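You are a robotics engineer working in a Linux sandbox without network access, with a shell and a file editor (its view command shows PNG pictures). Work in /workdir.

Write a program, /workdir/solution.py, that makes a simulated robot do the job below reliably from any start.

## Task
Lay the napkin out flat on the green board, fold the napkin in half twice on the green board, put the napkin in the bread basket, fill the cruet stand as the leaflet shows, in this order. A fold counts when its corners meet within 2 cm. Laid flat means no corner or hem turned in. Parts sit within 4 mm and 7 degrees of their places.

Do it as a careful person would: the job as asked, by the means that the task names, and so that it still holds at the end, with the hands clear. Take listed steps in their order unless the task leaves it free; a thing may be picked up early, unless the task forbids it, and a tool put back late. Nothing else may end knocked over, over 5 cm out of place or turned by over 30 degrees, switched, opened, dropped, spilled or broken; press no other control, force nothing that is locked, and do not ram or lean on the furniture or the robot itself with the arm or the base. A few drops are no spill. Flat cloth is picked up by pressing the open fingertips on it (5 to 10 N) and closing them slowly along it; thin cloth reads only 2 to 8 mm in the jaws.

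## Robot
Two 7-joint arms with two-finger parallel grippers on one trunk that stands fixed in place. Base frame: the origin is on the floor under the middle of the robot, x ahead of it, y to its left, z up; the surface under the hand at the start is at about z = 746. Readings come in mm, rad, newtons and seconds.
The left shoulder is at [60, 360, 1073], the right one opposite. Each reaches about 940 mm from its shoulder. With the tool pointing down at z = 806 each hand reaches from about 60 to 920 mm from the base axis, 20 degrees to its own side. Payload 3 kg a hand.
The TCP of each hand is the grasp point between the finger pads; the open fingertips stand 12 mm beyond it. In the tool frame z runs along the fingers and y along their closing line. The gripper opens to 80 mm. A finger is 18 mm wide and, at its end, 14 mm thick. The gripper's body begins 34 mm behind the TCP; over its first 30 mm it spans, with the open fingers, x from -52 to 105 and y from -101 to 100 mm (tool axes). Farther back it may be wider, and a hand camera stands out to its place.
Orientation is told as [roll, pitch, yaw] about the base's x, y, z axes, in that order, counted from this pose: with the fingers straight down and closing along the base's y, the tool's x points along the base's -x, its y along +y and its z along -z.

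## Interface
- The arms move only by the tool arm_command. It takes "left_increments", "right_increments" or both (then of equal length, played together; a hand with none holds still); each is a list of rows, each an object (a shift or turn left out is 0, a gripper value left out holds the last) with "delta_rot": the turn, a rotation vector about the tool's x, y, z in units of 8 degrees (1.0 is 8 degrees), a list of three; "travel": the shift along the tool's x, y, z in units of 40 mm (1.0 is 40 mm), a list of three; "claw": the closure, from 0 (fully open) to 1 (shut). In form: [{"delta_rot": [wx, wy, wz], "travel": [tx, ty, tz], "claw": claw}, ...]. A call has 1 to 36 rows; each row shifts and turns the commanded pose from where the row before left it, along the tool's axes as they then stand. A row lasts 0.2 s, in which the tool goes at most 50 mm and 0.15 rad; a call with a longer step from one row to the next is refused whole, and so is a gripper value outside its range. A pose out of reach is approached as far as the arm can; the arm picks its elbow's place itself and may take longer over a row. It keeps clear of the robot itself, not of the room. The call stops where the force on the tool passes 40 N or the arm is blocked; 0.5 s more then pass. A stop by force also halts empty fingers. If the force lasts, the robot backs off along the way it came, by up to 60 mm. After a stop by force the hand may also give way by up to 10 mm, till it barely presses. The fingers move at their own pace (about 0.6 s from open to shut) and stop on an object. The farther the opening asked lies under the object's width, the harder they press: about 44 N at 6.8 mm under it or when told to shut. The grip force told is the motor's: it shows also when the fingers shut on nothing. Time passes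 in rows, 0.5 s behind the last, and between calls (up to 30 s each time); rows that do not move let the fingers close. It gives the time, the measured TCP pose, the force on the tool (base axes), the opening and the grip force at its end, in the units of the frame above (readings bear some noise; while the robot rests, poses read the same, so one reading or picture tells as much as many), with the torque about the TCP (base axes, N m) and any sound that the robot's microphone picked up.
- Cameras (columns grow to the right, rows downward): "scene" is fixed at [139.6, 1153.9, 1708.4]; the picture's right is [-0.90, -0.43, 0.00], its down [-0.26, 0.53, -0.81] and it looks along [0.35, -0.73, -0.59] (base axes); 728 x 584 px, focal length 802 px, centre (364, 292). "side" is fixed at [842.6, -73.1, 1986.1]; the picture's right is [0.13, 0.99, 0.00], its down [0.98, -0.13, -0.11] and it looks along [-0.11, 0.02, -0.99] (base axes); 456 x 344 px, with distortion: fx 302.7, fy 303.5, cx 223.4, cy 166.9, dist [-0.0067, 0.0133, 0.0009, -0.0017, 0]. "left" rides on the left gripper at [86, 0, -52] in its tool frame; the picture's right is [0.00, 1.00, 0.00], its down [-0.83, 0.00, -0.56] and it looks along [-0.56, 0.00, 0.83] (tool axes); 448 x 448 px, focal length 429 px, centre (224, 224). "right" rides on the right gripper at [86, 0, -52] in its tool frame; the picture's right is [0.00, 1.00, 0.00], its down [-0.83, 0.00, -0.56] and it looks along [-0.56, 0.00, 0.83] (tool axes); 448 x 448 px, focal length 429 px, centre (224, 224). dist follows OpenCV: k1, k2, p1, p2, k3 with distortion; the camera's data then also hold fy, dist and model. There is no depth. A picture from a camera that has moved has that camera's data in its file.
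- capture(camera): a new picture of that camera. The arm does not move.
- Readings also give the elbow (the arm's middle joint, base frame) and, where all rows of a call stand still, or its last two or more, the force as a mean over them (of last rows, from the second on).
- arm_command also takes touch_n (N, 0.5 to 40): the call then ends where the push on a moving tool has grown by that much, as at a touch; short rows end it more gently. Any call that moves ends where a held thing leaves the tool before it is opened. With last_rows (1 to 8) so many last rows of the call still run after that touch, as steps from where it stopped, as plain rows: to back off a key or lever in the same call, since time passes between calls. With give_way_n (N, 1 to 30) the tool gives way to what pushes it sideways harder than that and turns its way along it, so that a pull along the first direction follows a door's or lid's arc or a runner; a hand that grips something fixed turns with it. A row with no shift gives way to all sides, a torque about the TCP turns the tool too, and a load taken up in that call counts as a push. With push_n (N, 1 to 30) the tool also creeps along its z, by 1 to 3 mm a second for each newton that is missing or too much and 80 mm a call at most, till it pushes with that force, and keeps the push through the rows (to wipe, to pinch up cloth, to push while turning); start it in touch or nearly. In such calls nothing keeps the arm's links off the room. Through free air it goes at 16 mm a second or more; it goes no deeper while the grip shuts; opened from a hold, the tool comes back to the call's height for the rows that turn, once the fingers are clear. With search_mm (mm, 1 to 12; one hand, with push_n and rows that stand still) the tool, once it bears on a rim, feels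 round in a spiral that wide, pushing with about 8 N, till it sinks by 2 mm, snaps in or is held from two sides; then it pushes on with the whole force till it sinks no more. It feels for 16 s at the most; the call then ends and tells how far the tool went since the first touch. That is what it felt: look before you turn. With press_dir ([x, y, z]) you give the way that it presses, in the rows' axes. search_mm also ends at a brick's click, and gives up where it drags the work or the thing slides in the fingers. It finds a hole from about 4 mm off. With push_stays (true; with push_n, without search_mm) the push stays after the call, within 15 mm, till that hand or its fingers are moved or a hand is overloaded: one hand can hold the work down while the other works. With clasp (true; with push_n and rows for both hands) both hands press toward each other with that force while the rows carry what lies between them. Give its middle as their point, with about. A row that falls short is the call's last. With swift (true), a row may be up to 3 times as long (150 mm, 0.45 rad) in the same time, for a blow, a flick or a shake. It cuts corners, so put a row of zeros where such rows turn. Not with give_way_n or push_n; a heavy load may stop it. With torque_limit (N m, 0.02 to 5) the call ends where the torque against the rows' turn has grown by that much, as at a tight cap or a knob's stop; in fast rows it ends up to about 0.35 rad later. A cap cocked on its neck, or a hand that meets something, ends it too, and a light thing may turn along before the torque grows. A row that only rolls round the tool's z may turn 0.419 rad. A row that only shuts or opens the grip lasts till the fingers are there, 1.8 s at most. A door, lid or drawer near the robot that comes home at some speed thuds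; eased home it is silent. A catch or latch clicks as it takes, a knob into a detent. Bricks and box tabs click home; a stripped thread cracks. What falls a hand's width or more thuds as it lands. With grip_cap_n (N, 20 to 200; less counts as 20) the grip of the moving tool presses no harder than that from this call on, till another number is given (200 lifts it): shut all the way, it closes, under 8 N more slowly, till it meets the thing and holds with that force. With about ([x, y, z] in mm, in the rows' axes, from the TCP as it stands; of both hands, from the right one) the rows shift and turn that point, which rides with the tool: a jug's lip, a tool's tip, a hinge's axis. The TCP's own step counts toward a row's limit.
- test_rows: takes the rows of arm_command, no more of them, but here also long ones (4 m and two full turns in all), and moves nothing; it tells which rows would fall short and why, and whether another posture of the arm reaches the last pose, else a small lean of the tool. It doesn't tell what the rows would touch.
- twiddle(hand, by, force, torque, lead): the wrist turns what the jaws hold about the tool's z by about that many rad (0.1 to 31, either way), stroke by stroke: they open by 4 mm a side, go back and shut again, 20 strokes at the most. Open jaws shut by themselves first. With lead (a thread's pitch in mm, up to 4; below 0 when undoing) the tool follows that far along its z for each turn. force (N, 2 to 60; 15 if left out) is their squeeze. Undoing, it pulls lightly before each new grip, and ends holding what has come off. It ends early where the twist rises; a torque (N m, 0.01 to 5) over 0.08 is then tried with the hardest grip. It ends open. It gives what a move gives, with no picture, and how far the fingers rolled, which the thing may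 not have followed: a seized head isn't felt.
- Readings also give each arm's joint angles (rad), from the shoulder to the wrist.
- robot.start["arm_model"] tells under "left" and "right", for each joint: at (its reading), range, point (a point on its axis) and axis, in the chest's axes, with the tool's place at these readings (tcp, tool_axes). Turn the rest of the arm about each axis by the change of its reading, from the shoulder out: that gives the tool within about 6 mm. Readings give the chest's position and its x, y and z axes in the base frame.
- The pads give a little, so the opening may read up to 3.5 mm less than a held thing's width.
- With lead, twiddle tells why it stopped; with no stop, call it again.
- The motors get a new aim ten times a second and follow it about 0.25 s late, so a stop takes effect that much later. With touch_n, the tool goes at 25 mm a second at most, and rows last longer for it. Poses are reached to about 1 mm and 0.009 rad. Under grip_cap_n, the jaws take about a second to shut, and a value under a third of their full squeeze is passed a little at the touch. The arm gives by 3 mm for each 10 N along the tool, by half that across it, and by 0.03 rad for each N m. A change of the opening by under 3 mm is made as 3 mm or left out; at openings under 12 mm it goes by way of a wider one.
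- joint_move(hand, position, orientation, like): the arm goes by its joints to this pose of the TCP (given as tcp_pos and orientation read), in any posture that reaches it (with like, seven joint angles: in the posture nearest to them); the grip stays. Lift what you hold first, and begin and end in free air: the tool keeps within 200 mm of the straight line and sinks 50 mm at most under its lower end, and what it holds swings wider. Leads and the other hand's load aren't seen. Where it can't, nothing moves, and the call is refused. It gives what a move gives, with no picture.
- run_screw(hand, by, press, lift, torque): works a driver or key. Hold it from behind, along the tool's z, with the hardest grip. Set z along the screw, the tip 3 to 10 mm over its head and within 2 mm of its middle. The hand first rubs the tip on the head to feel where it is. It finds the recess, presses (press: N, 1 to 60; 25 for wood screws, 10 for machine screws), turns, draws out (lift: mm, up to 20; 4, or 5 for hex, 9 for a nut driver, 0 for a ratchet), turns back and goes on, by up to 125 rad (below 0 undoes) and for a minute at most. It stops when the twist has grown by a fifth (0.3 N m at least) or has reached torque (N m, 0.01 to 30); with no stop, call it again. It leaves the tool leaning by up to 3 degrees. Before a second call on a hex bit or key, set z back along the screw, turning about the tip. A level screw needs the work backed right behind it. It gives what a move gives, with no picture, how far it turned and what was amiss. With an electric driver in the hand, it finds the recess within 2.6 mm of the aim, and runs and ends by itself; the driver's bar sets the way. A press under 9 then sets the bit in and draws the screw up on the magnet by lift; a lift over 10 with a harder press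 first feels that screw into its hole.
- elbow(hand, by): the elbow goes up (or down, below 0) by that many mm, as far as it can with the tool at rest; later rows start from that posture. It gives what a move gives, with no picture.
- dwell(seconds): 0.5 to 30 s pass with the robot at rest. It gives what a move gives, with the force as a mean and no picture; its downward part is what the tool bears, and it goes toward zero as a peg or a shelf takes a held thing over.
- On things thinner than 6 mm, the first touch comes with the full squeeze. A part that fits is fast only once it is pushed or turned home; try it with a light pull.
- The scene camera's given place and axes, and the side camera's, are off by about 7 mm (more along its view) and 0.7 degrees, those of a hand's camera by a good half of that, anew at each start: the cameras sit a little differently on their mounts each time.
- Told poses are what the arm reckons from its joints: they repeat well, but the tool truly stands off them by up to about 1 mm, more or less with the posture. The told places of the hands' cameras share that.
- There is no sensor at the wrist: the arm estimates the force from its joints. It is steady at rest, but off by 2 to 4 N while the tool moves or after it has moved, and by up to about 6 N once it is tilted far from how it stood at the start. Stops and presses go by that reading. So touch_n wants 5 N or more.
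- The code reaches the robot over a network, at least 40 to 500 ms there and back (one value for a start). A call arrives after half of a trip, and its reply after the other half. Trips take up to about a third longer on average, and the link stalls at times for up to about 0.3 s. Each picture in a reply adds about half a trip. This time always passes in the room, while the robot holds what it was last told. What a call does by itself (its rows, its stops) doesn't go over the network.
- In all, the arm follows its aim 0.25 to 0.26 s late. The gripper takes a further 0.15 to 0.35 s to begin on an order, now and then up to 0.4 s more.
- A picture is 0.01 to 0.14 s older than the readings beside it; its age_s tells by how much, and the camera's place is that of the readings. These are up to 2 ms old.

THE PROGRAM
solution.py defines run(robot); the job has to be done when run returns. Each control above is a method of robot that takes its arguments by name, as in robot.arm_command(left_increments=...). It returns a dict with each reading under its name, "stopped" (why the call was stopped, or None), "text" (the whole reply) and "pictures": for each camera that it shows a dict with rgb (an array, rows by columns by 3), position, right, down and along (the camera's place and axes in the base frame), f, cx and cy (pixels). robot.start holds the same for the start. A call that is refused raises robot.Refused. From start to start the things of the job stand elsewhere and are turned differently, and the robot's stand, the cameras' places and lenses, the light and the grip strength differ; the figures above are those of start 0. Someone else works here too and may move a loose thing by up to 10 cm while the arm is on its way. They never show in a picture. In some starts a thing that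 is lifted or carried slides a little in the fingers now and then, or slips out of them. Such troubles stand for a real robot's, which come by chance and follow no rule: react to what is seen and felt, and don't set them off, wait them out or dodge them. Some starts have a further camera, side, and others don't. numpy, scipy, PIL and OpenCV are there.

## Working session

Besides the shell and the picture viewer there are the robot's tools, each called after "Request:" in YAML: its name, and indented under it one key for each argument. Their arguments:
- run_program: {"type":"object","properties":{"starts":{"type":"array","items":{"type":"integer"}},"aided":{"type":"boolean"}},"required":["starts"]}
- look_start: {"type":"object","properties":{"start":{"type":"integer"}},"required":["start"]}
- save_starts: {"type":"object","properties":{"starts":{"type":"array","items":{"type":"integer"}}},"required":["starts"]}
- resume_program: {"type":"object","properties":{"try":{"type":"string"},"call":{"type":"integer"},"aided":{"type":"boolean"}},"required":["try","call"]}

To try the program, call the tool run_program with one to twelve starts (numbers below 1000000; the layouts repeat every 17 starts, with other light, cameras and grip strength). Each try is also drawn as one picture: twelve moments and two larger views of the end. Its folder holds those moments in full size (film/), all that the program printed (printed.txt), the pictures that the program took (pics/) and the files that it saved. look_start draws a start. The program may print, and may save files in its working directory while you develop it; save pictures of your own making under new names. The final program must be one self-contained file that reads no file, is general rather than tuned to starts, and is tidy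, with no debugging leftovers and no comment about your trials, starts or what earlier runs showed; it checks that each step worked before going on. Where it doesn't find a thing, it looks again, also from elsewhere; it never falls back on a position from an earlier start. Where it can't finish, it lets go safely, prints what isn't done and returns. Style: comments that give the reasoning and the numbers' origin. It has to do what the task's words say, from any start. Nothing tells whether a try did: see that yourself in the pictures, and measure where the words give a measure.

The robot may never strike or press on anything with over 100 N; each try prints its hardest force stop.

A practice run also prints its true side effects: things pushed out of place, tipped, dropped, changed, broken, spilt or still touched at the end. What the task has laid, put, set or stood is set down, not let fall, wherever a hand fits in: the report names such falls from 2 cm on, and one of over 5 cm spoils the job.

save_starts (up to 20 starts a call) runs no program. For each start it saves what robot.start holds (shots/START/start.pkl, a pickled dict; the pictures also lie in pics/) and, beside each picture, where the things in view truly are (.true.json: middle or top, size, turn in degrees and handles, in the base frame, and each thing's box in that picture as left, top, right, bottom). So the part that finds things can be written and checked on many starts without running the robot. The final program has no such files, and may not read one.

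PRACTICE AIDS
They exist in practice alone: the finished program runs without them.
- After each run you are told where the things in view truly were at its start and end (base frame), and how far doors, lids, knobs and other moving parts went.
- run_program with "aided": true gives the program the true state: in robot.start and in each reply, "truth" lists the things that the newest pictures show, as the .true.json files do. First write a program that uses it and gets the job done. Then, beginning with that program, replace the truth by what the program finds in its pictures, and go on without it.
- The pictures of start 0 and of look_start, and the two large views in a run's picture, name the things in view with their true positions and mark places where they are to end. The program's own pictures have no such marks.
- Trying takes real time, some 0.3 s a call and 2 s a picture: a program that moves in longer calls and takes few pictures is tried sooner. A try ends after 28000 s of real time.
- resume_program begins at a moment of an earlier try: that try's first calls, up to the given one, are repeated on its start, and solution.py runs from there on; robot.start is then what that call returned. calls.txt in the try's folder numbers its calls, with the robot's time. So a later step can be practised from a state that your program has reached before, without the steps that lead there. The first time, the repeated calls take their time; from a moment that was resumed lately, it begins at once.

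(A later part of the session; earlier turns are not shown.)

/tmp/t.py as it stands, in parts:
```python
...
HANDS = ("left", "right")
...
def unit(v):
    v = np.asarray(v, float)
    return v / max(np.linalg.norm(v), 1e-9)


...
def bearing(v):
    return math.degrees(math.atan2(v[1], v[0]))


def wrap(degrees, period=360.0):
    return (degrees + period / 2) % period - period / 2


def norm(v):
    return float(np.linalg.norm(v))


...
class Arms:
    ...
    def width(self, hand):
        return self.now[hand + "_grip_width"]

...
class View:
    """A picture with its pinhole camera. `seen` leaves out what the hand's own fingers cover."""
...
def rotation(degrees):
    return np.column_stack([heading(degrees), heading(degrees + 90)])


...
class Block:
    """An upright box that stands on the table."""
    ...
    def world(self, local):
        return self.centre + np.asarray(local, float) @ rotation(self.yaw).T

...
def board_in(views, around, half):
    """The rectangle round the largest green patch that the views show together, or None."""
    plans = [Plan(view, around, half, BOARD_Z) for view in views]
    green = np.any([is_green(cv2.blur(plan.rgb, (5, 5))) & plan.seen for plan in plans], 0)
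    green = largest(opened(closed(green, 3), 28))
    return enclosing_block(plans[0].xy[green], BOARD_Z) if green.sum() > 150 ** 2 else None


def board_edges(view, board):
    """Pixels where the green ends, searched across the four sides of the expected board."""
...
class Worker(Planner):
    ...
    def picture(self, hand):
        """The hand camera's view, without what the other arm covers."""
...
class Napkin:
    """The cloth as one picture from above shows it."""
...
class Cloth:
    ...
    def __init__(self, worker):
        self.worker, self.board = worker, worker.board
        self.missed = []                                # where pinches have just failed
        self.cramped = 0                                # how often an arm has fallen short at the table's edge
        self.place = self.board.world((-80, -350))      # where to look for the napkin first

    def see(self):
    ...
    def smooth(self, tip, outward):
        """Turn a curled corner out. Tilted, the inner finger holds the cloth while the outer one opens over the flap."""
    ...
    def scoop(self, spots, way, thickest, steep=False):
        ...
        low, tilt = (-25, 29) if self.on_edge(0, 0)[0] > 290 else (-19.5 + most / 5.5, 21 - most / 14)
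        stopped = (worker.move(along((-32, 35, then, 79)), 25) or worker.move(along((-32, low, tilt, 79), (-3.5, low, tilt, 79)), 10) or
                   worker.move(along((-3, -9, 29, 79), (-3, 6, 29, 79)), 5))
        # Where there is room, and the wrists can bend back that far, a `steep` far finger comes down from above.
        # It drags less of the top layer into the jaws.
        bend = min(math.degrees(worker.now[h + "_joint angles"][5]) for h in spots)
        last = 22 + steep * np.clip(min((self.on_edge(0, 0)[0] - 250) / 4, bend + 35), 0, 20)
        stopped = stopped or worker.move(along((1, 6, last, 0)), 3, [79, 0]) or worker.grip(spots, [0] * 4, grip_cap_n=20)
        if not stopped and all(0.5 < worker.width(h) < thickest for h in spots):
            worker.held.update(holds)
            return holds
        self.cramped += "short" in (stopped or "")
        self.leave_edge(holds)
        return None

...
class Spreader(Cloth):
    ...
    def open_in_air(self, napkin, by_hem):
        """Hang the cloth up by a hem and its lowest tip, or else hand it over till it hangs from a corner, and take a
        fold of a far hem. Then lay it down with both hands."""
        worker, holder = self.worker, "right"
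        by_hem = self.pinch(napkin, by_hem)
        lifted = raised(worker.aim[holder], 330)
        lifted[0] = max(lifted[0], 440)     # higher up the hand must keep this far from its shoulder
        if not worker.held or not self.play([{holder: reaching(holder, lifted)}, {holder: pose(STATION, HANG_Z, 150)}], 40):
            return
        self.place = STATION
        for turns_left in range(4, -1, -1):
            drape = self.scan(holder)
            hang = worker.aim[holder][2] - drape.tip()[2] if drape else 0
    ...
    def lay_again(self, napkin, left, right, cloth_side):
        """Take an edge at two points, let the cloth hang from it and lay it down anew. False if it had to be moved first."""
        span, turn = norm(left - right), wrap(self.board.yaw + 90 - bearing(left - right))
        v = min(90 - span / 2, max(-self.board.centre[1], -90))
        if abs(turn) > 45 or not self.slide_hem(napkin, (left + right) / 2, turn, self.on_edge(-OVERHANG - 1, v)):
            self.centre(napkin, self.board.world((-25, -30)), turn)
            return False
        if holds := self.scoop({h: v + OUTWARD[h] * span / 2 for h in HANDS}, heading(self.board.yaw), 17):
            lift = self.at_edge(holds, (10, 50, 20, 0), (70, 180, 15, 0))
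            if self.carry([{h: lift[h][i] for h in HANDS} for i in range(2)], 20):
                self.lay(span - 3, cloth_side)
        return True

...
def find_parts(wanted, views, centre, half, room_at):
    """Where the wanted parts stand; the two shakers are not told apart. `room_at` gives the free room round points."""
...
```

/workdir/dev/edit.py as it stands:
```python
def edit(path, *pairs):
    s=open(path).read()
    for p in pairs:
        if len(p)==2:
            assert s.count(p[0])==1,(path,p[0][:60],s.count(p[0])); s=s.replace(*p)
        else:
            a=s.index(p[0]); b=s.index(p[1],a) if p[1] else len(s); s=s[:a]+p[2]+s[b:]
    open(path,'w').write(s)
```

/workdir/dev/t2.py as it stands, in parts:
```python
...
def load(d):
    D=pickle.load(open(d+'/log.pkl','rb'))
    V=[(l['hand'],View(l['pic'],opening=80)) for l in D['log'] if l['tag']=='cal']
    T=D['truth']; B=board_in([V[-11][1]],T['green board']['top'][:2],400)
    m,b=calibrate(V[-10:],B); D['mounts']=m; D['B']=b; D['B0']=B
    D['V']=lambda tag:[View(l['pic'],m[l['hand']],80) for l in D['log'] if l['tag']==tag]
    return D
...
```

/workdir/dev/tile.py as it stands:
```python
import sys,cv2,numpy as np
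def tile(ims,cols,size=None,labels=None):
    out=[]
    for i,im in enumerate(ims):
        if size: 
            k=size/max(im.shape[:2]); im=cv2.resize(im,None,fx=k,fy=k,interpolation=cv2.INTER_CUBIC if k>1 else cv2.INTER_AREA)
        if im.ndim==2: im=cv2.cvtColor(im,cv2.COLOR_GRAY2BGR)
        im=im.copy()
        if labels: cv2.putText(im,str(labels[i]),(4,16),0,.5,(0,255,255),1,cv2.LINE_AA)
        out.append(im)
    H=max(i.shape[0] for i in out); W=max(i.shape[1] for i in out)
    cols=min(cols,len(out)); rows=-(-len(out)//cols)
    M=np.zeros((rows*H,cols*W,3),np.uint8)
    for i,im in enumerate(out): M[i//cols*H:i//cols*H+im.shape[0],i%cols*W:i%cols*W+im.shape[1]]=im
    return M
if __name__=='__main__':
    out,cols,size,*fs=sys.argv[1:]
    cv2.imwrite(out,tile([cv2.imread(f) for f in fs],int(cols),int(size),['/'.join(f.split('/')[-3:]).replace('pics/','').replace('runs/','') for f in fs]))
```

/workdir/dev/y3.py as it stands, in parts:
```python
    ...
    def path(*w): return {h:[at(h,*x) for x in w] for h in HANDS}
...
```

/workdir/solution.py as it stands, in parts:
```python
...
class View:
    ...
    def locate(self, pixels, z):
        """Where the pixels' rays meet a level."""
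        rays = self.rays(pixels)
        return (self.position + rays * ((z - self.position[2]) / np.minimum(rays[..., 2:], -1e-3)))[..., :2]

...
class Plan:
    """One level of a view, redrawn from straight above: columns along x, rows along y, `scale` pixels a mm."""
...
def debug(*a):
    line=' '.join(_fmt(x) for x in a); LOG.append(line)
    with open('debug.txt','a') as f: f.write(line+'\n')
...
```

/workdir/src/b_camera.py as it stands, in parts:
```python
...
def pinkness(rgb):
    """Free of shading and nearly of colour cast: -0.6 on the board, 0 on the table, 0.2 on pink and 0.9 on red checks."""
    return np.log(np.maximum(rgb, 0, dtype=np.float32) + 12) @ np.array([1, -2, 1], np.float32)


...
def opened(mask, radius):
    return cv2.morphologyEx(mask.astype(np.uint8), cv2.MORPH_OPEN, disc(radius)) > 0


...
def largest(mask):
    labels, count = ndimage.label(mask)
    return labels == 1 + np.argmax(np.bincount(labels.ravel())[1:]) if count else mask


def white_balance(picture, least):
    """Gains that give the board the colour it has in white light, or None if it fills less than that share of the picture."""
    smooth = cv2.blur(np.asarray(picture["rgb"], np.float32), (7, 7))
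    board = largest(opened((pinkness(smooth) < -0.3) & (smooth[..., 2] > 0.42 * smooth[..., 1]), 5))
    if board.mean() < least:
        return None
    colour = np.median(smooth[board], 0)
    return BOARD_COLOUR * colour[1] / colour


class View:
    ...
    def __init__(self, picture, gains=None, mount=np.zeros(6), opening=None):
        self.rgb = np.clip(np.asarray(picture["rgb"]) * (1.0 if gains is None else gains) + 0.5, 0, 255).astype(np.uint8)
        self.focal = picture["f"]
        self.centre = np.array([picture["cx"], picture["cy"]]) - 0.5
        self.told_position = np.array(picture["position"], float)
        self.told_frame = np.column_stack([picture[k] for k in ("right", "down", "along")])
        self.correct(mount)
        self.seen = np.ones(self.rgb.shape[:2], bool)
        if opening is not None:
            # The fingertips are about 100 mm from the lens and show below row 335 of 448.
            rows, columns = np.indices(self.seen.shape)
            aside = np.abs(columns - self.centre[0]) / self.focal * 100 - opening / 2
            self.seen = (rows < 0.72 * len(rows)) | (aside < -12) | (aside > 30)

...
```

```bash
cd /workdir && python - <<'E'
import sys; sys.path.insert(0,'dev')
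from edit import edit
edit('src/g_handle.py',
 ('''        self.place = self.board.world((-80, -350))      # where to look for the napkin first
''','''        self.in_vain = dict.fromkeys(HANDS, 0)          # how often in a row a hand has shut on nothing there
        self.place = self.board.world((-80, -350))      # where to look for the napkin first
'''),
 ('''        if not stopped and all(0.5 < worker.width(h) < thickest for h in spots):
''','''        self.in_vain = {h: (count + 1) * (h in spots and worker.width(h) <= 0.5) for h, count in self.in_vain.items()}
        if not stopped and all(0.5 < worker.width(h) < thickest for h in spots):
'''))
edit('src/h_spread.py',
 ('''        span, turn = norm(left - right), wrap(self.board.yaw + 90 - bearing(left - right))
''','''        # An end that has lagged behind in the slide is sent farther the next time.
        left, right = (end + unit(left - right) @ rotation(90) * 10 * self.in_vain[h] for h, end in zip(HANDS, (left, right)))
        span, turn = norm(left - right), wrap(self.board.yaw + 90 - bearing(left - right))
'''),
 ('''        worker, holder = self.worker, "right"
        by_hem''','''        worker, holder, self.in_vain = self.worker, "right", dict.fromkeys(HANDS, 0)
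        by_hem'''))
E
python dev/tidy.py /tmp/t.py && python dev/names.py /tmp/t.py && cat > dev/wb2.py <<'E'
import sys,json,glob,numpy as np,cv2
sys.path.insert(0,'/tmp'); import t as S
from PIL import Image
print(S.unit(np.array([0,1.]))@S.rotation(90))
def pic(f):
    p=json.load(open(f[:-4]+'.json')); p['rgb']=np.array(Image.open(f).convert('RGB')); return p
ims=[]
for d in ('runs/108_start125',):
    for f in sorted(glob.glob(d+'/pics/*.png')):
        p=pic(f); g=S.white_balance(p,0.02); v=S.View(p,g,opening=80 if 'right' in f or 'left' in f else None)
        b=S.board_in([v],(600,0),550); print(f,g,b and (b.centre,b.half)); ims.append(cv2.resize(v.rgb,(400,400))[...,::-1])
        if '005' in f: print(len(S.board_edges(v,b)))
        if '011' in f: print({k.name:x for k,x in S.find_parts(S.PARTS,[v],(600,300),400,lambda p:np.full(p.shape[:-1],99.)).items()})
        if '000_right' in f: 
            n=S.Napkin(v,S.Block((645,-60),0,(205,210),746)); print('nap',n.area)
sys.path.insert(0,'dev'); from tile import tile
cv2.imwrite('view/a.png',tile(ims,4,400,['']*8))
E
python dev/wb2.py
```

```text
2208 lines, longest 165
undefined set()
unused []
attrs undefined {'mean'}
[1.0000000e+00 1.2246468e-16]
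runs/108_start125/pics/000_left.png [0.99265215 1.         1.05570195] (array([710.50256348,  54.00267029]), array([123.88071231,  94.49597721]))
runs/108_start125/pics/000_right.png [0.83968803 1.         1.14799601] (array([ 644.5, -136. ]), array([204.5, 138. ]))
nap 24110.0
runs/108_start125/pics/000_scene.png [0.95471702 1.         0.98667061] (array([662.00036621, -53.09837341]), array([203.62890701, 211.65053215]))
runs/108_start125/pics/000_side.png [0.92921321 1.         1.07817573] (array([659.5, -61.5]), array([204.5, 208.5]))
runs/108_start125/pics/005_right.png [0.83140454 1.         1.16326286] (array([647.04779053, -56.16453552]), array([204.60203883, 210.09731625]))
197
runs/108_start125/pics/007_right.png [0.83393783 1.         1.15849798] (array([647.5, -57. ]), array([204.5, 210. ]))
runs/108_start125/pics/011_right.png [0.81272665 1.         1.14563683] (array([682.43536377, 123.8183136 ]), array([149.73981309,  73.80811242]))
{'chilli oil bottle': array([541., 226.]), 'oil cruet': array([625.        , 179.36771125]), 'vinegar cruet': array([626., 357.]), 'toothpick holder': array([574.85029123, 414.31614718]), 'salt shaker': array([711.25266024, 341.19619612]), 'pepper shaker': array([633.48612736, 270.2246623 ])}
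runs/108_start125/pics/013_right.png [0.81645013 1.         1.13785963] (array([ 647.5       , -148.49998474]), array([204.5       , 117.50001526]))
```

View /workdir/view/a.png

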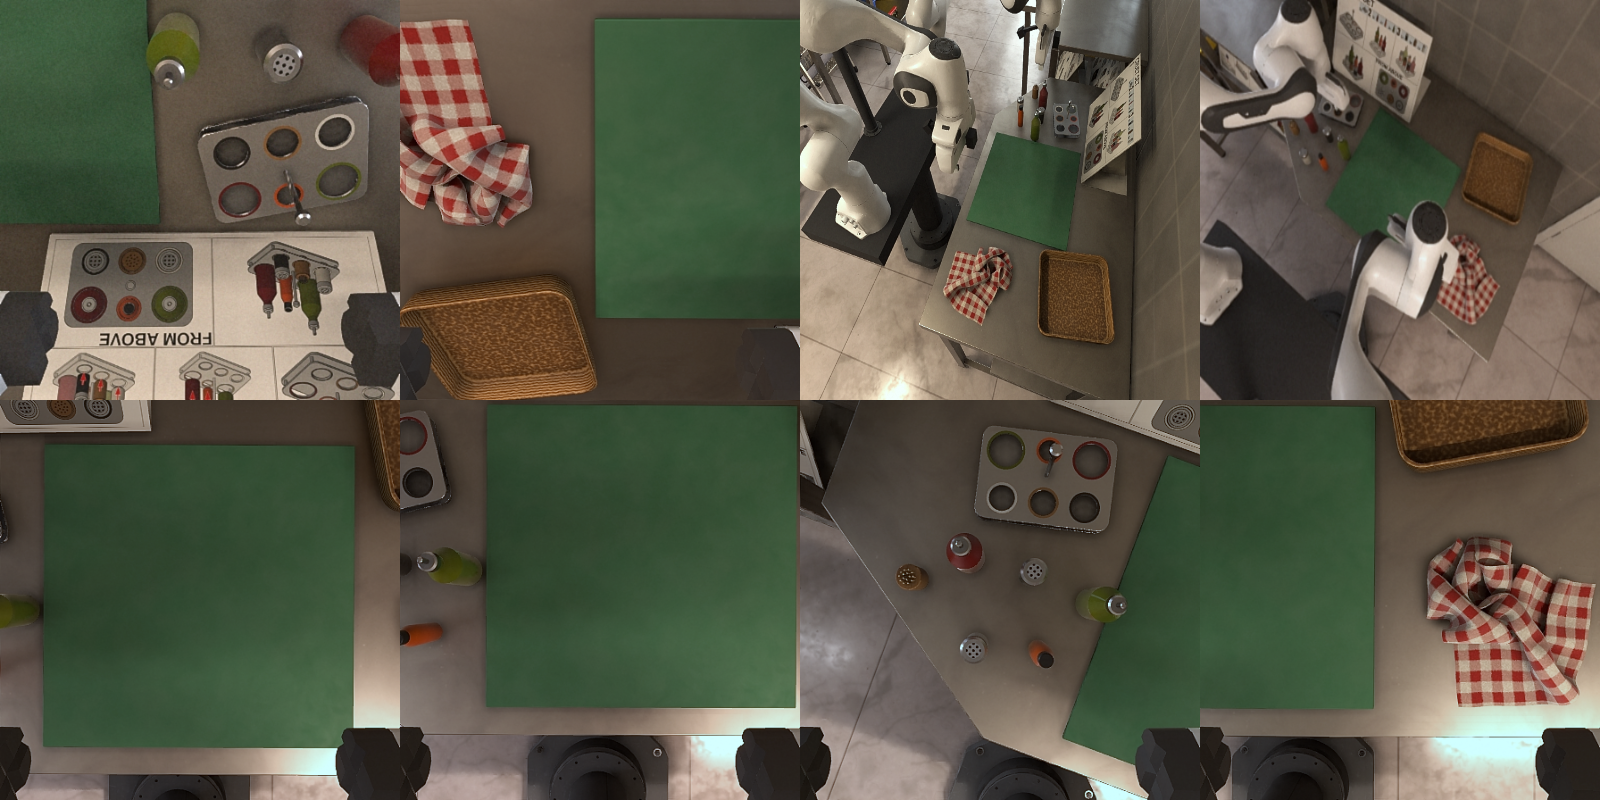

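```bash
cd /workdir && python - <<'E'
import sys; sys.path.insert(0,'dev')
from edit import edit
edit('src/b_camera.py',
 ('''    board = largest(opened((pinkness(smooth) < -0.3) & (smooth[..., 2] > 0.42 * smooth[..., 1]), 5))
    if board.mean() < least:
        return None
    colour = np.median(smooth[board], 0)
''','''    patch = largest(opened((pinkness(smooth) < -0.3) & (smooth[..., 2] > 0.42 * smooth[..., 1]), 5))
    if patch.mean() < least:
        return None
    colour = np.median(smooth[patch], 0)
'''),
 ('''        self.rgb = np.clip(np.asarray(picture["rgb"]) * (1.0 if gains is None else gains) + 0.5, 0, 255).astype(np.uint8)
''','''        self.rgb = np.asarray(picture["rgb"], np.uint8)
        if gains is not None:
            # Overexposed places are left white.
            gains = gains ** np.minimum((255 - self.rgb[..., 1:2]) / 40, 1)
            self.rgb = np.minimum(self.rgb * gains + 0.5, 255).astype(np.uint8)
'''))
E
python dev/tidy.py /tmp/t.py && python dev/names.py /tmp/t.py && python dev/wb2.py | tail -5 && python dev/tidy.py && cmp solution.py /tmp/t.py && python - <<'E'
import sys; sys.path.insert(0,'/workdir'); import solution as S, numpy as np
from PIL import Image
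im=np.array(Image.open('/workdir/view/a.png').convert('RGB')).astype(np.float32)
p=S.pinkness(im[715:730,1450:1560]); print(p.min(),p.max())
E
grep -c "debug(" solution.py
```

```text
2212 lines, longest 165
undefined set()
unused []
attrs undefined set()
199
runs/108_start125/pics/007_right.png [0.83393783 1.         1.15849798] (array([647.5, -57. ]), array([204.5, 210. ]))
runs/108_start125/pics/011_right.png [0.81272665 1.         1.14563683] (array([682.43536377, 123.8183136 ]), array([149.73981309,  73.80811242]))
{'chilli oil bottle': array([541., 226.]), 'oil cruet': array([625.        , 179.36860989]), 'vinegar cruet': array([626., 357.]), 'toothpick holder': array([574.8502673 , 414.31626217]), 'salt shaker': array([711.25266024, 341.19619611]), 'pepper shaker': array([633.48612735, 270.2246623 ])}
runs/108_start125/pics/013_right.png [0.81645013 1.         1.13785963] (array([ 647.5       , -148.49998474]), array([204.5       , 117.50001526]))
2212 lines, longest 165
-0.1901021 0.0016989708
0
```

Request:
run_program:
  starts: [125,126,127,128,129,130,131,132,133,134,135,136]

```text
start 125: the program ran to its end; ended at 1373 s after 612 calls; force stops 0; side effects: none; picture: runs/109_start125/film.png
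truly, at the start (base frame, mm): napkin middle [572.0, -436.0, 756.0], its own corners [[604.0, -389.0, 741.0], [674.0, -405.0, 747.0], [611.0, -571.0, 741.0], [443.0, -385.0, 741.0]], 35% lying open; green board top [645.0, -60.0, 746.0], turned 90.0 degrees; bread basket top [893.0, -405.0, 745.0], turned -80.0 degrees; cruet stand middle [755.0, 294.0, 796.0], turned -76.0 degrees; oil cruet middle [625.0, 177.0, 810.0], turned -66.0 degrees; chilli oil bottle middle [542.0, 223.0, 789.0], turned 163.0 degrees; vinegar cruet middle [625.0, 353.0, 810.0], turned 170.0 degrees; salt shaker middle [519.0, 303.0, 773.0], turned -25.0 degrees; toothpick holder middle [574.0, 410.0, 771.0], turned 1.0 degrees; pepper shaker middle [633.0, 268.0, 773.0], turned 71.0 degrees; cruet stand leaflet middle [960.0, 218.0, 873.0], turned -89.0 degrees
truly, at the end (base frame, mm): napkin middle [882.0, -395.0, 748.0], its own corners [[790.0, -337.0, 746.0], [789.0, -333.0, 749.0], [788.0, -339.0, 749.0], [793.0, -337.0, 746.0]], 26% lying open; green board top [645.0, -60.0, 746.0], turned 90.0 degrees; bread basket top [893.0, -405.0, 745.0], turned -80.0 degrees; cruet stand middle [755.0, 294.0, 796.0], turned -76.0 degrees; oil cruet middle [772.0, 355.0, 818.0], turned -90.0 degrees; chilli oil bottle middle [790.0, 302.0, 797.0], turned -119.0 degrees; vinegar cruet middle [799.0, 248.0, 818.0], turned 158.0 degrees; salt shaker middle [711.0, 339.0, 781.0], turned -7.0 degrees; toothpick holder middle [726.0, 286.0, 779.0], turned -175.0 degrees; pepper shaker middle [738.0, 233.0, 781.0], turned -71.0 degrees

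start 126: the program ran to its end; ended at 3032 s after 1383 calls; force stops 0; side effects: none; picture: runs/109_start126/film.png
truly, at the start (base frame, mm): napkin middle [613.0, -379.0, 755.0], its own corners [[641.0, -347.0, 741.0], [701.0, -369.0, 772.0], [670.0, -507.0, 741.0], [503.0, -347.0, 741.0]], 33% lying open; green board top [695.0, -10.0, 746.0], turned 90.0 degrees; bread basket top [915.0, -361.0, 745.0], turned -62.0 degrees; cruet stand middle [783.0, 392.0, 796.0], turned 13.0 degrees; oil cruet middle [640.0, 255.0, 810.0], turned -175.0 degrees; chilli oil bottle middle [613.0, 344.0, 789.0], turned -44.0 degrees; vinegar cruet middle [539.0, 330.0, 810.0], turned -125.0 degrees; salt shaker middle [851.0, 228.0, 773.0], turned -7.0 degrees; toothpick holder middle [582.0, 250.0, 771.0], turned -168.0 degrees; pepper shaker middle [624.0, 407.0, 773.0], turned -138.0 degrees; bread basket middle [915.0, -361.0, 760.0], turned -62.0 degrees
truly, at the end (base frame, mm): napkin middle [690.0, 23.0, 748.0], its own corners [[768.0, 102.0, 749.0], [773.0, 98.0, 747.0], [774.0, 95.0, 748.0], [776.0, 101.0, 748.0]], 26% lying open; green board top [695.0, -10.0, 746.0], turned 90.0 degrees; bread basket top [915.0, -361.0, 745.0], turned -62.0 degrees; cruet stand middle [783.0, 392.0, 796.0], turned 13.0 degrees; oil cruet middle [640.0, 255.0, 810.0], turned -175.0 degrees; chilli oil bottle middle [613.0, 344.0, 789.0], turned -44.0 degrees; vinegar cruet middle [539.0, 330.0, 810.0], turned -125.0 degrees; salt shaker middle [851.0, 228.0, 773.0], turned -7.0 degrees; toothpick holder middle [582.0, 250.0, 771.0], turned -168.0 degrees; pepper shaker middle [624.0, 407.0, 773.0], turned -138.0 degrees
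Not done: the napkin is not folded and in the bread basket; the cruet stand is not filled. Reason: the napkin takes too long

start 127: the program ran to its end; ended at 909 s after 394 calls; force stops 0; side effects: none; picture: runs/109_start127/film.png
truly, at the start (base frame, mm): napkin middle [607.0, -441.0, 756.0], its own corners [[656.0, -415.0, 741.0], [699.0, -469.0, 749.0], [631.0, -557.0, 741.0], [491.0, -367.0, 743.0]], 32% lying open; green board top [695.0, -60.0, 746.0], turned 90.0 degrees; bread basket top [930.0, -409.0, 745.0], turned -93.0 degrees; cruet stand middle [802.0, 292.0, 796.0], turned -20.0 degrees; oil cruet middle [637.0, 192.0, 810.0], turned 117.0 degrees; chilli oil bottle middle [563.0, 221.0, 789.0], turned 71.0 degrees; vinegar cruet middle [582.0, 325.0, 810.0], turned -96.0 degrees; salt shaker middle [634.0, 258.0, 773.0], turned -62.0 degrees; toothpick holder middle [822.0, 442.0, 771.0], turned -64.0 degrees; pepper shaker middle [703.0, 167.0, 773.0], turned -72.0 degrees
truly, at the end (base frame, mm): napkin middle [912.0, -423.0, 747.0], its own corners [[826.0, -489.0, 748.0], [829.0, -490.0, 749.0], [827.0, -492.0, 746.0], [829.0, -494.0, 746.0]], 26% lying open; green board top [695.0, -60.0, 746.0], turned 90.0 degrees; bread basket top [930.0, -409.0, 745.0], turned -93.0 degrees; cruet stand middle [802.0, 292.0, 796.0], turned -20.0 degrees; oil cruet middle [760.0, 341.0, 818.0], turned 148.0 degrees; chilli oil bottle middle [815.0, 327.0, 797.0], turned 13.0 degrees; vinegar cruet middle [865.0, 300.0, 818.0], turned 118.0 degrees; salt shaker middle [741.0, 280.0, 781.0], turned -26.0 degrees; toothpick holder middle [792.0, 263.0, 779.0], turned -46.0 degrees; pepper shaker middle [841.0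, 245.0, 781.0], turned -66.0 degrees

start 128: the program ran to its end; ended at 964 s after 393 calls; force stops 0; side effects: none; picture: runs/109_start128/film.png
truly, at the start (base frame, mm): napkin middle [486.0, -296.0, 758.0], its own corners [[546.0, -254.0, 741.0], [580.0, -345.0, 742.0], [464.0, -397.0, 741.0], [376.0, -181.0, 741.0]], 32% lying open; green board top [545.0, 40.0, 746.0], turned 90.0 degrees; bread basket top [761.0, -322.0, 745.0], turned -93.0 degrees; cruet stand middle [610.0, 370.0, 796.0], turned 86.0 degrees; oil cruet middle [571.0, 596.0, 810.0], turned 175.0 degrees; chilli oil bottle middle [484.0, 508.0, 789.0], turned -106.0 degrees; vinegar cruet middle [476.0, 271.0, 810.0], turned 38.0 degrees; salt shaker middle [479.0, 349.0, 773.0], turned -103.0 degrees; toothpick holder middle [569.0, 509.0, 771.0], turned -124.0 degrees; pepper shaker middle [406.0, 369.0, 773.0], turned 33.0 degrees; bread basket middle [761.0, -322.0, 760.0], turned -93.0 degrees; cruet stand leaflet middle [884.0, 258.0, 873.0], turned -91.0 degrees
truly, at the end (base frame, mm): napkin middle [775.0, -310.0, 748.0], its own corners [[856.0, -235.0, 746.0], [849.0, -242.0, 755.0], [858.0, -240.0, 748.0], [855.0, -233.0, 749.0]], 27% lying open; green board top [545.0, 40.0, 746.0], turned 90.0 degrees; bread basket top [761.0, -322.0, 745.0], turned -93.0 degrees; cruet stand middle [610.0, 370.0, 796.0], turned 86.0 degrees; oil cruet middle [576.0, 318.0, 818.0], turned 127.0 degrees; chilli oil bottle middle [573.0, 373.0, 797.0], turned -119.0 degrees; vinegar cruet middle [586.0, 430.0, 818.0], turned -34.0 degrees; salt shaker middle [637.0, 315.0, 781.0], turned -132.0 degrees; toothpick holder middle [641.0, 367.0, 779.0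], turned 176.0 degrees; pepper shaker middle [646.0, 421.0, 781.0], turned 81.0 degrees

start 129: the program ran to its end; ended at 3192 s after 1575 calls; force stops 0; side effects: none; picture: runs/109_start129/film.png
truly, at the start (base frame, mm): napkin middle [404.0, -350.0, 756.0], its own corners [[445.0, -323.0, 741.0], [507.0, -377.0, 742.0], [435.0, -461.0, 741.0], [297.0, -278.0, 741.0]], 28% lying open; green board top [495.0, -10.0, 746.0], turned 90.0 degrees; bread basket top [742.0, -357.0, 745.0], turned -70.0 degrees; cruet stand middle [601.0, 306.0, 796.0], turned 109.0 degrees; oil cruet middle [494.0, 487.0, 810.0], turned 157.0 degrees; chilli oil bottle middle [312.0, 235.0, 789.0], turned -155.0 degrees; vinegar cruet middle [318.0, 295.0, 810.0], turned -21.0 degrees; salt shaker middle [368.0, 222.0, 773.0], turned 136.0 degrees; toothpick holder middle [398.0, 298.0, 771.0], turned -5.0 degrees; pepper shaker middle [375.0, 361.0, 773.0], turned -111.0 degrees; cruet stand leaflet middle [807.0, 253.0, 873.0], turned -87.0 degrees; bread basket middle [742.0, -357.0, 760.0], turned -70.0 degrees
truly, at the end (base frame, mm): napkin middle [742.0, -357.0, 748.0], its own corners [[647.0, -312.0, 746.0], [645.0, -308.0, 746.0], [650.0, -303.0, 751.0], [652.0, -310.0, 753.0]], 27% lying open; green board top [495.0, -10.0, 746.0], turned 90.0 degrees; bread basket top [742.0, -357.0, 745.0], turned -70.0 degrees; cruet stand middle [594.0, 365.0, 796.0], turned 109.0 degrees; oil cruet middle [585.0, 303.0, 818.0], turned 132.0 degrees; chilli oil bottle middle [561.0, 352.0, 797.0], turned 115.0 degrees; vinegar cruet middle [548.0, 408.0, 818.0], turned -57.0 degrees; salt shaker middle [641.0, 325.0, 781.0], turned 160.0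 degrees; toothpick holder middle [624.0, 376.0, 779.0], turned 92.0 degrees; pepper shaker middle [606.0, 425.0, 781.0], turned -33.0 degrees

start 130: the program ran to its end; ended at 2322 s after 1039 calls; force stops 0; side effects: none; picture: runs/109_start130/film.png
truly, at the start (base frame, mm): napkin middle [501.0, -315.0, 758.0], its own corners [[543.0, -286.0, 740.0], [549.0, -308.0, 755.0], [527.0, -441.0, 741.0], [413.0, -254.0, 741.0]], 28% lying open; green board top [595.0, 40.0, 746.0], turned 90.0 degrees; bread basket top [826.0, -308.0, 745.0], turned -100.0 degrees; cruet stand middle [723.0, 454.0, 796.0], turned -99.0 degrees; oil cruet middle [501.0, 363.0, 810.0], turned 180.0 degrees; chilli oil bottle middle [702.0, 269.0, 789.0], turned 107.0 degrees; vinegar cruet middle [556.0, 277.0, 810.0], turned 19.0 degrees; salt shaker middle [403.0, 345.0, 773.0], turned -177.0 degrees; toothpick holder middle [580.0, 519.0, 771.0], turned 144.0 degrees; pepper shaker middle [436.0, 277.0, 773.0], turned 39.0 degrees; cruet stand leaflet middle [934.0, 345.0, 873.0], turned -88.0 degrees; bread basket middle [826.0, -308.0, 760.0], turned -100.0 degrees
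truly, at the end (base frame, mm): napkin middle [845.0, -315.0, 748.0], its own corners [[919.0, -241.0, 750.0], [920.0, -238.0, 749.0], [909.0, -229.0, 752.0], [918.0, -235.0, 753.0]], 27% lying open; green board top [595.0, 40.0, 746.0], turned 90.0 degrees; bread basket top [826.0, -308.0, 745.0], turned -100.0 degrees; cruet stand middle [723.0, 454.0, 796.0], turned -99.0 degrees; oil cruet middle [761.0, 506.0, 818.0], turned 126.0 degrees; chilli oil bottle middle [758.0, 450.0, 797.0], turned 141.0 degrees; vinegar cruet middle [744.0, 396.0, 818.0], turned -23.0 degrees; salt shaker middle [699.0, 514.0, 781.0], turned -38.0 degrees; toothpick holder middle [692.0, 458.0, 779.0], turned -12.0 degrees; pepper shaker middle [682.0, 405.0, 781.0], turned 90.0 degrees

start 131: the program ran to its end; ended at 1108 s after 430 calls; force stops 0; side effects: none; picture: runs/109_start131/film.png
truly, at the start (base frame, mm): napkin middle [489.0, -336.0, 758.0], its own corners [[531.0, -300.0, 740.0], [577.0, -351.0, 777.0], [482.0, -399.0, 741.0], [403.0, -240.0, 746.0]], 34% lying open; green board top [545.0, 40.0, 746.0], turned 90.0 degrees; bread basket top [848.0, -286.0, 745.0], turned -88.0 degrees; cruet stand middle [665.0, 361.0, 796.0], turned -85.0 degrees; oil cruet middle [540.0, 432.0, 810.0], turned 86.0 degrees; chilli oil bottle middle [466.0, 408.0, 789.0], turned 167.0 degrees; vinegar cruet middle [604.0, 533.0, 810.0], turned -31.0 degrees; salt shaker middle [392.0, 269.0, 773.0], turned 162.0 degrees; toothpick holder middle [472.0, 266.0, 771.0], turned 77.0 degrees; pepper shaker middle [456.0, 340.0, 773.0], turned -64.0 degrees; bread basket middle [848.0, -286.0, 760.0], turned -88.0 degrees; cruet stand leaflet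 middle [861.0, 413.0, 873.0], turned -91.0 degrees
truly, at the end (base frame, mm): napkin middle [841.0, -282.0, 754.0], its own corners [[761.0, -205.0, 752.0], [765.0, -206.0, 753.0], [770.0, -212.0, 746.0], [762.0, -220.0, 746.0]], 24% lying open; green board top [545.0, 40.0, 746.0], turned 90.0 degrees; bread basket top [848.0, -286.0, 745.0], turned -88.0 degrees; cruet stand middle [665.0, 361.0, 796.0], turned -85.0 degrees; oil cruet middle [690.0, 419.0, 818.0], turned 80.0 degrees; chilli oil bottle middle [701.0, 363.0, 797.0], turned -67.0 degrees; vinegar cruet middle [700.0, 309.0, 818.0], turned -47.0 degrees; salt shaker middle [629.0, 411.0, 781.0], turned -72.0 degrees; toothpick holder middle [635.0, 357.0, 779.0], turned -55.0 degrees; pepper shaker middle [639.0, 305.0, 781.0], turned -161.0 degrees

start 132: the program ran to its end; ended at 863 s after 370 calls; force stops 0; side effects: none; picture: runs/109_start132/film.png
truly, at the start (base frame, mm): napkin middle [546.0, -238.0, 755.0], its own corners [[583.0, -183.0, 741.0], [628.0, -329.0, 741.0], [531.0, -365.0, 741.0], [430.0, -168.0, 741.0]], 36% lying open; green board top [595.0, 90.0, 746.0], turned 90.0 degrees; bread basket top [823.0, -303.0, 745.0], turned -77.0 degrees; cruet stand middle [701.0, 412.0, 796.0], turned -15.0 degrees; oil cruet middle [441.0, 413.0, 810.0], turned -151.0 degrees; chilli oil bottle middle [775.0, 554.0, 789.0], turned -111.0 degrees; vinegar cruet middle [550.0, 389.0, 810.0], turned -152.0 degrees; salt shaker middle [478.0, 319.0, 773.0], turned 144.0 degrees; toothpick holder middle [390.0, 322.0, 771.0], turned -107.0 degrees; pepper shaker middle [565.0, 469.0, 773.0], turned 9.0 degrees; bread basket middle [823.0, -303.0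, 760.0], turned -77.0 degrees
truly, at the end (base frame, mm): napkin middle [834.0, -285.0, 749.0], its own corners [[901.0, -197.0, 749.0], [888.0, -200.0, 755.0], [897.0, -201.0, 755.0], [896.0, -201.0, 752.0]], 25% lying open; green board top [595.0, 90.0, 746.0], turned 90.0 degrees; bread basket top [823.0, -303.0, 745.0], turned -77.0 degrees; cruet stand middle [701.0, 412.0, 796.0], turned -15.0 degrees; oil cruet middle [654.0, 455.0, 818.0], turned -127.0 degrees; chilli oil bottle middle [709.0, 446.0, 797.0], turned 135.0 degrees; vinegar cruet middle [762.0, 427.0, 818.0], turned -68.0 degrees; salt shaker middle [640.0, 395.0, 781.0], turned -120.0 degrees; toothpick holder middle [692.0, 382.0, 779.0], turned -167.0 degrees; pepper shaker middle [745.0, 368.0, 781.0], turned -15.0 degrees

start 133: the program ran to its end; ended at 1152 s after 486 calls; force stops 0; side effects: none; picture: runs/109_start133/film.png
truly, at the start (base frame, mm): napkin middle [523.0, -334.0, 756.0], its own corners [[582.0, -332.0, 740.0], [606.0, -362.0, 765.0], [470.0, -475.0, 741.0], [446.0, -245.0, 741.0]], 35% lying open; green board top [595.0, 40.0, 746.0], turned 90.0 degrees; bread basket top [860.0, -315.0, 745.0], turned -104.0 degrees; cruet stand middle [759.0, 388.0, 796.0], turned 88.0 degrees; oil cruet middle [506.0, 338.0, 810.0], turned 131.0 degrees; chilli oil bottle middle [643.0, 533.0, 789.0], turned 83.0 degrees; vinegar cruet middle [620.0, 464.0, 810.0], turned -40.0 degrees; salt shaker middle [521.0, 435.0, 773.0], turned 130.0 degrees; toothpick holder middle [592.0, 321.0, 771.0], turned -116.0 degrees; pepper shaker middle [458.0, 436.0, 773.0], turned -139.0 degrees; bread basket middle [860.0, -315.0, 760.0], turned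 -104.0 degrees; cruet stand leaflet middle [947.0, 325.0, 873.0], turned -90.0 degrees
truly, at the end (base frame, mm): napkin middle [861.0, -311.0, 754.0], its own corners [[763.0, -379.0, 746.0], [764.0, -380.0, 747.0], [768.0, -385.0, 750.0], [856.0, -383.0, 756.0]], 26% lying open; green board top [595.0, 40.0, 746.0], turned 90.0 degrees; bread basket top [860.0, -315.0, 745.0], turned -104.0 degrees; cruet stand middle [759.0, 388.0, 796.0], turned 88.0 degrees; oil cruet middle [728.0, 334.0, 818.0], turned 83.0 degrees; chilli oil bottle middle [722.0, 388.0, 797.0], turned 148.0 degrees; vinegar cruet middle [730.0, 446.0, 818.0], turned -88.0 degrees; salt shaker middle [789.0, 334.0, 781.0], turned 88.0 degrees; toothpick holder middle [790.0, 386.0, 779.0], turned -86.0 degrees; pepper shaker middle [793.0, 440.0, 781.0], turned -55.0 degrees

start 134: the program ran to its end; ended at 755 s after 308 calls; force stops 0; side effects: none; picture: runs/109_start134/film.png
truly, at the start (base frame, mm): napkin middle [520.0, -362.0, 755.0], its own corners [[562.0, -326.0, 741.0], [614.0, -353.0, 763.0], [555.0, -493.0, 741.0], [395.0, -347.0, 741.0]], 33% lying open; green board top [595.0, -10.0, 746.0], turned 90.0 degrees; bread basket top [873.0, -367.0, 745.0], turned -100.0 degrees; cruet stand middle [697.0, 329.0, 796.0], turned 1.0 degrees; oil cruet middle [412.0, 258.0, 810.0], turned -17.0 degrees; chilli oil bottle middle [529.0, 242.0, 789.0], turned -90.0 degrees; vinegar cruet middle [597.0, 461.0, 810.0], turned -171.0 degrees; salt shaker middle [535.0, 469.0, 773.0], turned 83.0 degrees; toothpick holder middle [494.0, 321.0, 771.0], turned 10.0 degrees; pepper shaker middle [569.0, 347.0, 773.0], turned -65.0 degrees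; bread basket middle [873.0, -367.0, 760.0], turned -100.0 degrees; cruet stand leaflet middle [901.0, 221.0, 873.0], turned -89.0 degrees
truly, at the end (base frame, mm): napkin middle [860.0, -376.0, 750.0], its own corners [[774.0, -438.0, 756.0], [765.0, -432.0, 746.0], [768.0, -439.0, 746.0], [772.0, -423.0, 746.0]], 26% lying open; green board top [595.0, -10.0, 746.0], turned 90.0 degrees; bread basket top [873.0, -367.0, 745.0], turned -100.0 degrees; cruet stand middle [697.0, 329.0, 796.0], turned 1.0 degrees; oil cruet middle [639.0, 358.0, 818.0], turned 19.0 degrees; chilli oil bottle middle [696.0, 365.0, 797.0], turned -126.0 degrees; vinegar cruet middle [751.0, 361.0, 818.0], turned -148.0 degrees; salt shaker middle [642.0, 296.0, 781.0], turned -1.0 degrees; toothpick holder middle [696.0, 296.0, 779.0], turned -68.0 degrees; pepper shaker middle [750.0, 298.0, 781.0], turned -89.0 degrees

start 135: the program ran to its end; ended at 835 s after 322 calls; force stops 0; side effects: none; picture: runs/109_start135/film.png
truly, at the start (base frame, mm): napkin middle [571.0, -259.0, 756.0], its own corners [[596.0, -230.0, 741.0], [670.0, -297.0, 741.0], [579.0, -342.0, 741.0], [483.0, -182.0, 741.0]], 28% lying open; green board top [645.0, 90.0, 746.0], turned 90.0 degrees; bread basket top [896.0, -248.0, 745.0], turned -67.0 degrees; cruet stand middle [776.0, 441.0, 796.0], turned -65.0 degrees; oil cruet middle [616.0, 487.0, 810.0], turned -84.0 degrees; chilli oil bottle middle [486.0, 433.0, 789.0], turned -134.0 degrees; vinegar cruet middle [518.0, 325.0, 810.0], turned -37.0 degrees; salt shaker middle [595.0, 378.0, 773.0], turned 79.0 degrees; toothpick holder middle [441.0, 320.0, 771.0], turned 23.0 degrees; pepper shaker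 middle [642.0, 602.0, 773.0], turned -170.0 degrees; bread basket middle [896.0, -248.0, 760.0], turned -67.0 degrees
truly, at the end (base frame, mm): napkin middle [899.0, -267.0, 748.0], its own corners [[851.0, -362.0, 759.0], [844.0, -362.0, 748.0], [845.0, -363.0, 747.0], [843.0, -352.0, 746.0]], 26% lying open; green board top [645.0, 90.0, 746.0], turned 90.0 degrees; bread basket top [896.0, -248.0, 745.0], turned -67.0 degrees; cruet stand middle [776.0, 441.0, 796.0], turned -65.0 degrees; oil cruet middle [779.0, 506.0, 818.0], turned -107.0 degrees; chilli oil bottle middle [808.0, 456.0, 797.0], turned -80.0 degrees; vinegar cruet middle [826.0, 403.0, 818.0], turned -39.0 degrees; salt shaker middle [724.0, 477.0, 781.0], turned 97.0 degrees; toothpick holder middle [748.0, 429.0, 779.0], turned -94.0 degrees; pepper shaker middle [770.0, 380.0, 781.0], turned 119.0 degrees

start 136: the program ran to its end; ended at 793 s after 351 calls; force stops 0; side effects: none; picture: runs/109_start136/film.png
truly, at the start (base frame, mm): napkin middle [586.0, -309.0, 758.0], its own corners [[638.0, -295.0, 740.0], [674.0, -344.0, 762.0], [602.0, -392.0, 778.0], [512.0, -215.0, 741.0]], 29% lying open; green board top [645.0, 40.0, 746.0], turned 90.0 degrees; bread basket top [860.0, -352.0, 745.0], turned -89.0 degrees; cruet stand middle [739.0, 482.0, 796.0], turned -112.0 degrees; oil cruet middle [476.0, 279.0, 810.0], turned -132.0 degrees; chilli oil bottle middle [731.0, 284.0, 789.0], turned -150.0 degrees; vinegar cruet middle [606.0, 373.0, 810.0], turned -104.0 degrees; salt shaker middle [603.0, 552.0, 773.0], turned 129.0 degrees; toothpick holder middle [612.0, 479.0, 771.0], turned -154.0 degrees; pepper shaker middle [548.0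, 302.0, 773.0], turned 99.0 degrees
truly, at the end (base frame, mm): napkin middle [850.0, -339.0, 747.0], its own corners [[768.0, -268.0, 747.0], [764.0, -268.0, 748.0], [763.0, -277.0, 749.0], [766.0, -268.0, 746.0]], 26% lying open; green board top [645.0, 40.0, 746.0], turned 90.0 degrees; bread basket top [860.0, -352.0, 745.0], turned -89.0 degrees; cruet stand middle [739.0, 482.0, 796.0], turned -112.0 degrees; oil cruet middle [789.0, 523.0, 818.0], turned 118.0 degrees; chilli oil bottle middle [772.0, 469.0, 797.0], turned -96.0 degrees; vinegar cruet middle [746.0, 419.0, 818.0], turned -158.0 degrees; salt shaker middle [730.0, 544.0, 781.0], turned 111.0 degrees; toothpick holder middle [709.0, 495.0, 779.0], turned -100.0 degrees; pepper shaker middle [689.0, 445.0, 781.0], turned 159.0 degrees
```

```bash
cd /workdir; cp solution.py /workdir/dev/solution_109.py; cp -r src src_bak_109; cat > dev/sheet.py <<'E'
import sys,json,glob,numpy as np,cv2,re,os
sys.path.insert(0,'dev'); import solution_109 as S
from tile import tile
from PIL import Image
def pic(f):
    p=json.load(open(f[:-4]+'.json')); p['rgb']=np.array(Image.open(f).convert('RGB')); return p
def looks(d):
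    """(call number, time, file) of the napkin looks"""
    calls=[l.split() for l in open(d+'/calls.txt') if l[0].isdigit()]
    caps=[(int(c[0]),float(c[1])) for c in calls if c[3]=='capture']
    fs=sorted([f for f in glob.glob(d+'/pics/*.png') if not os.path.basename(f).startswith('000')],key=lambda f:int(os.path.basename(f).split('_')[0]))
    out=[]
    for k,f in enumerate(fs):
        j=json.load(open(f[:-4]+'.json'))
        if 'right' in f and j['along'][2]<-0.93 and j['position'][2]>1268 and caps[min(k,len(caps)-1)][1]>90: out.append((*caps[min(k,len(caps)-1)],f))
    return out
if __name__=='__main__':
    d='runs/'+sys.argv[1]; L=looks(d); a,b=(int(x) for x in sys.argv[4:6]) if len(sys.argv)>4 else (0,999)
    ims=[];names=[]
    for n,t,f in L[a:b]:
        v=S.View(pic(f),opening=80); P=S.Plan(v,v.locate(v.centre,746)+(40,0),250,747)
        ims.append(np.clip(P.rgb*1.15,0,255).astype(np.uint8)[...,::-1].copy()); names.append('#%d %ds'%(n,t))
    print(len(L)); cv2.imwrite('view/a.png',tile(ims,int(sys.argv[2]),int(sys.argv[3]),names))
E
head -3 runs/109_start126/calls.txt; python dev/sheet.py 109_start126 10 195
```

```text
1 3.4 s arm_command
2 4.7 s elbow
3 10.8 s arm_command
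61
```

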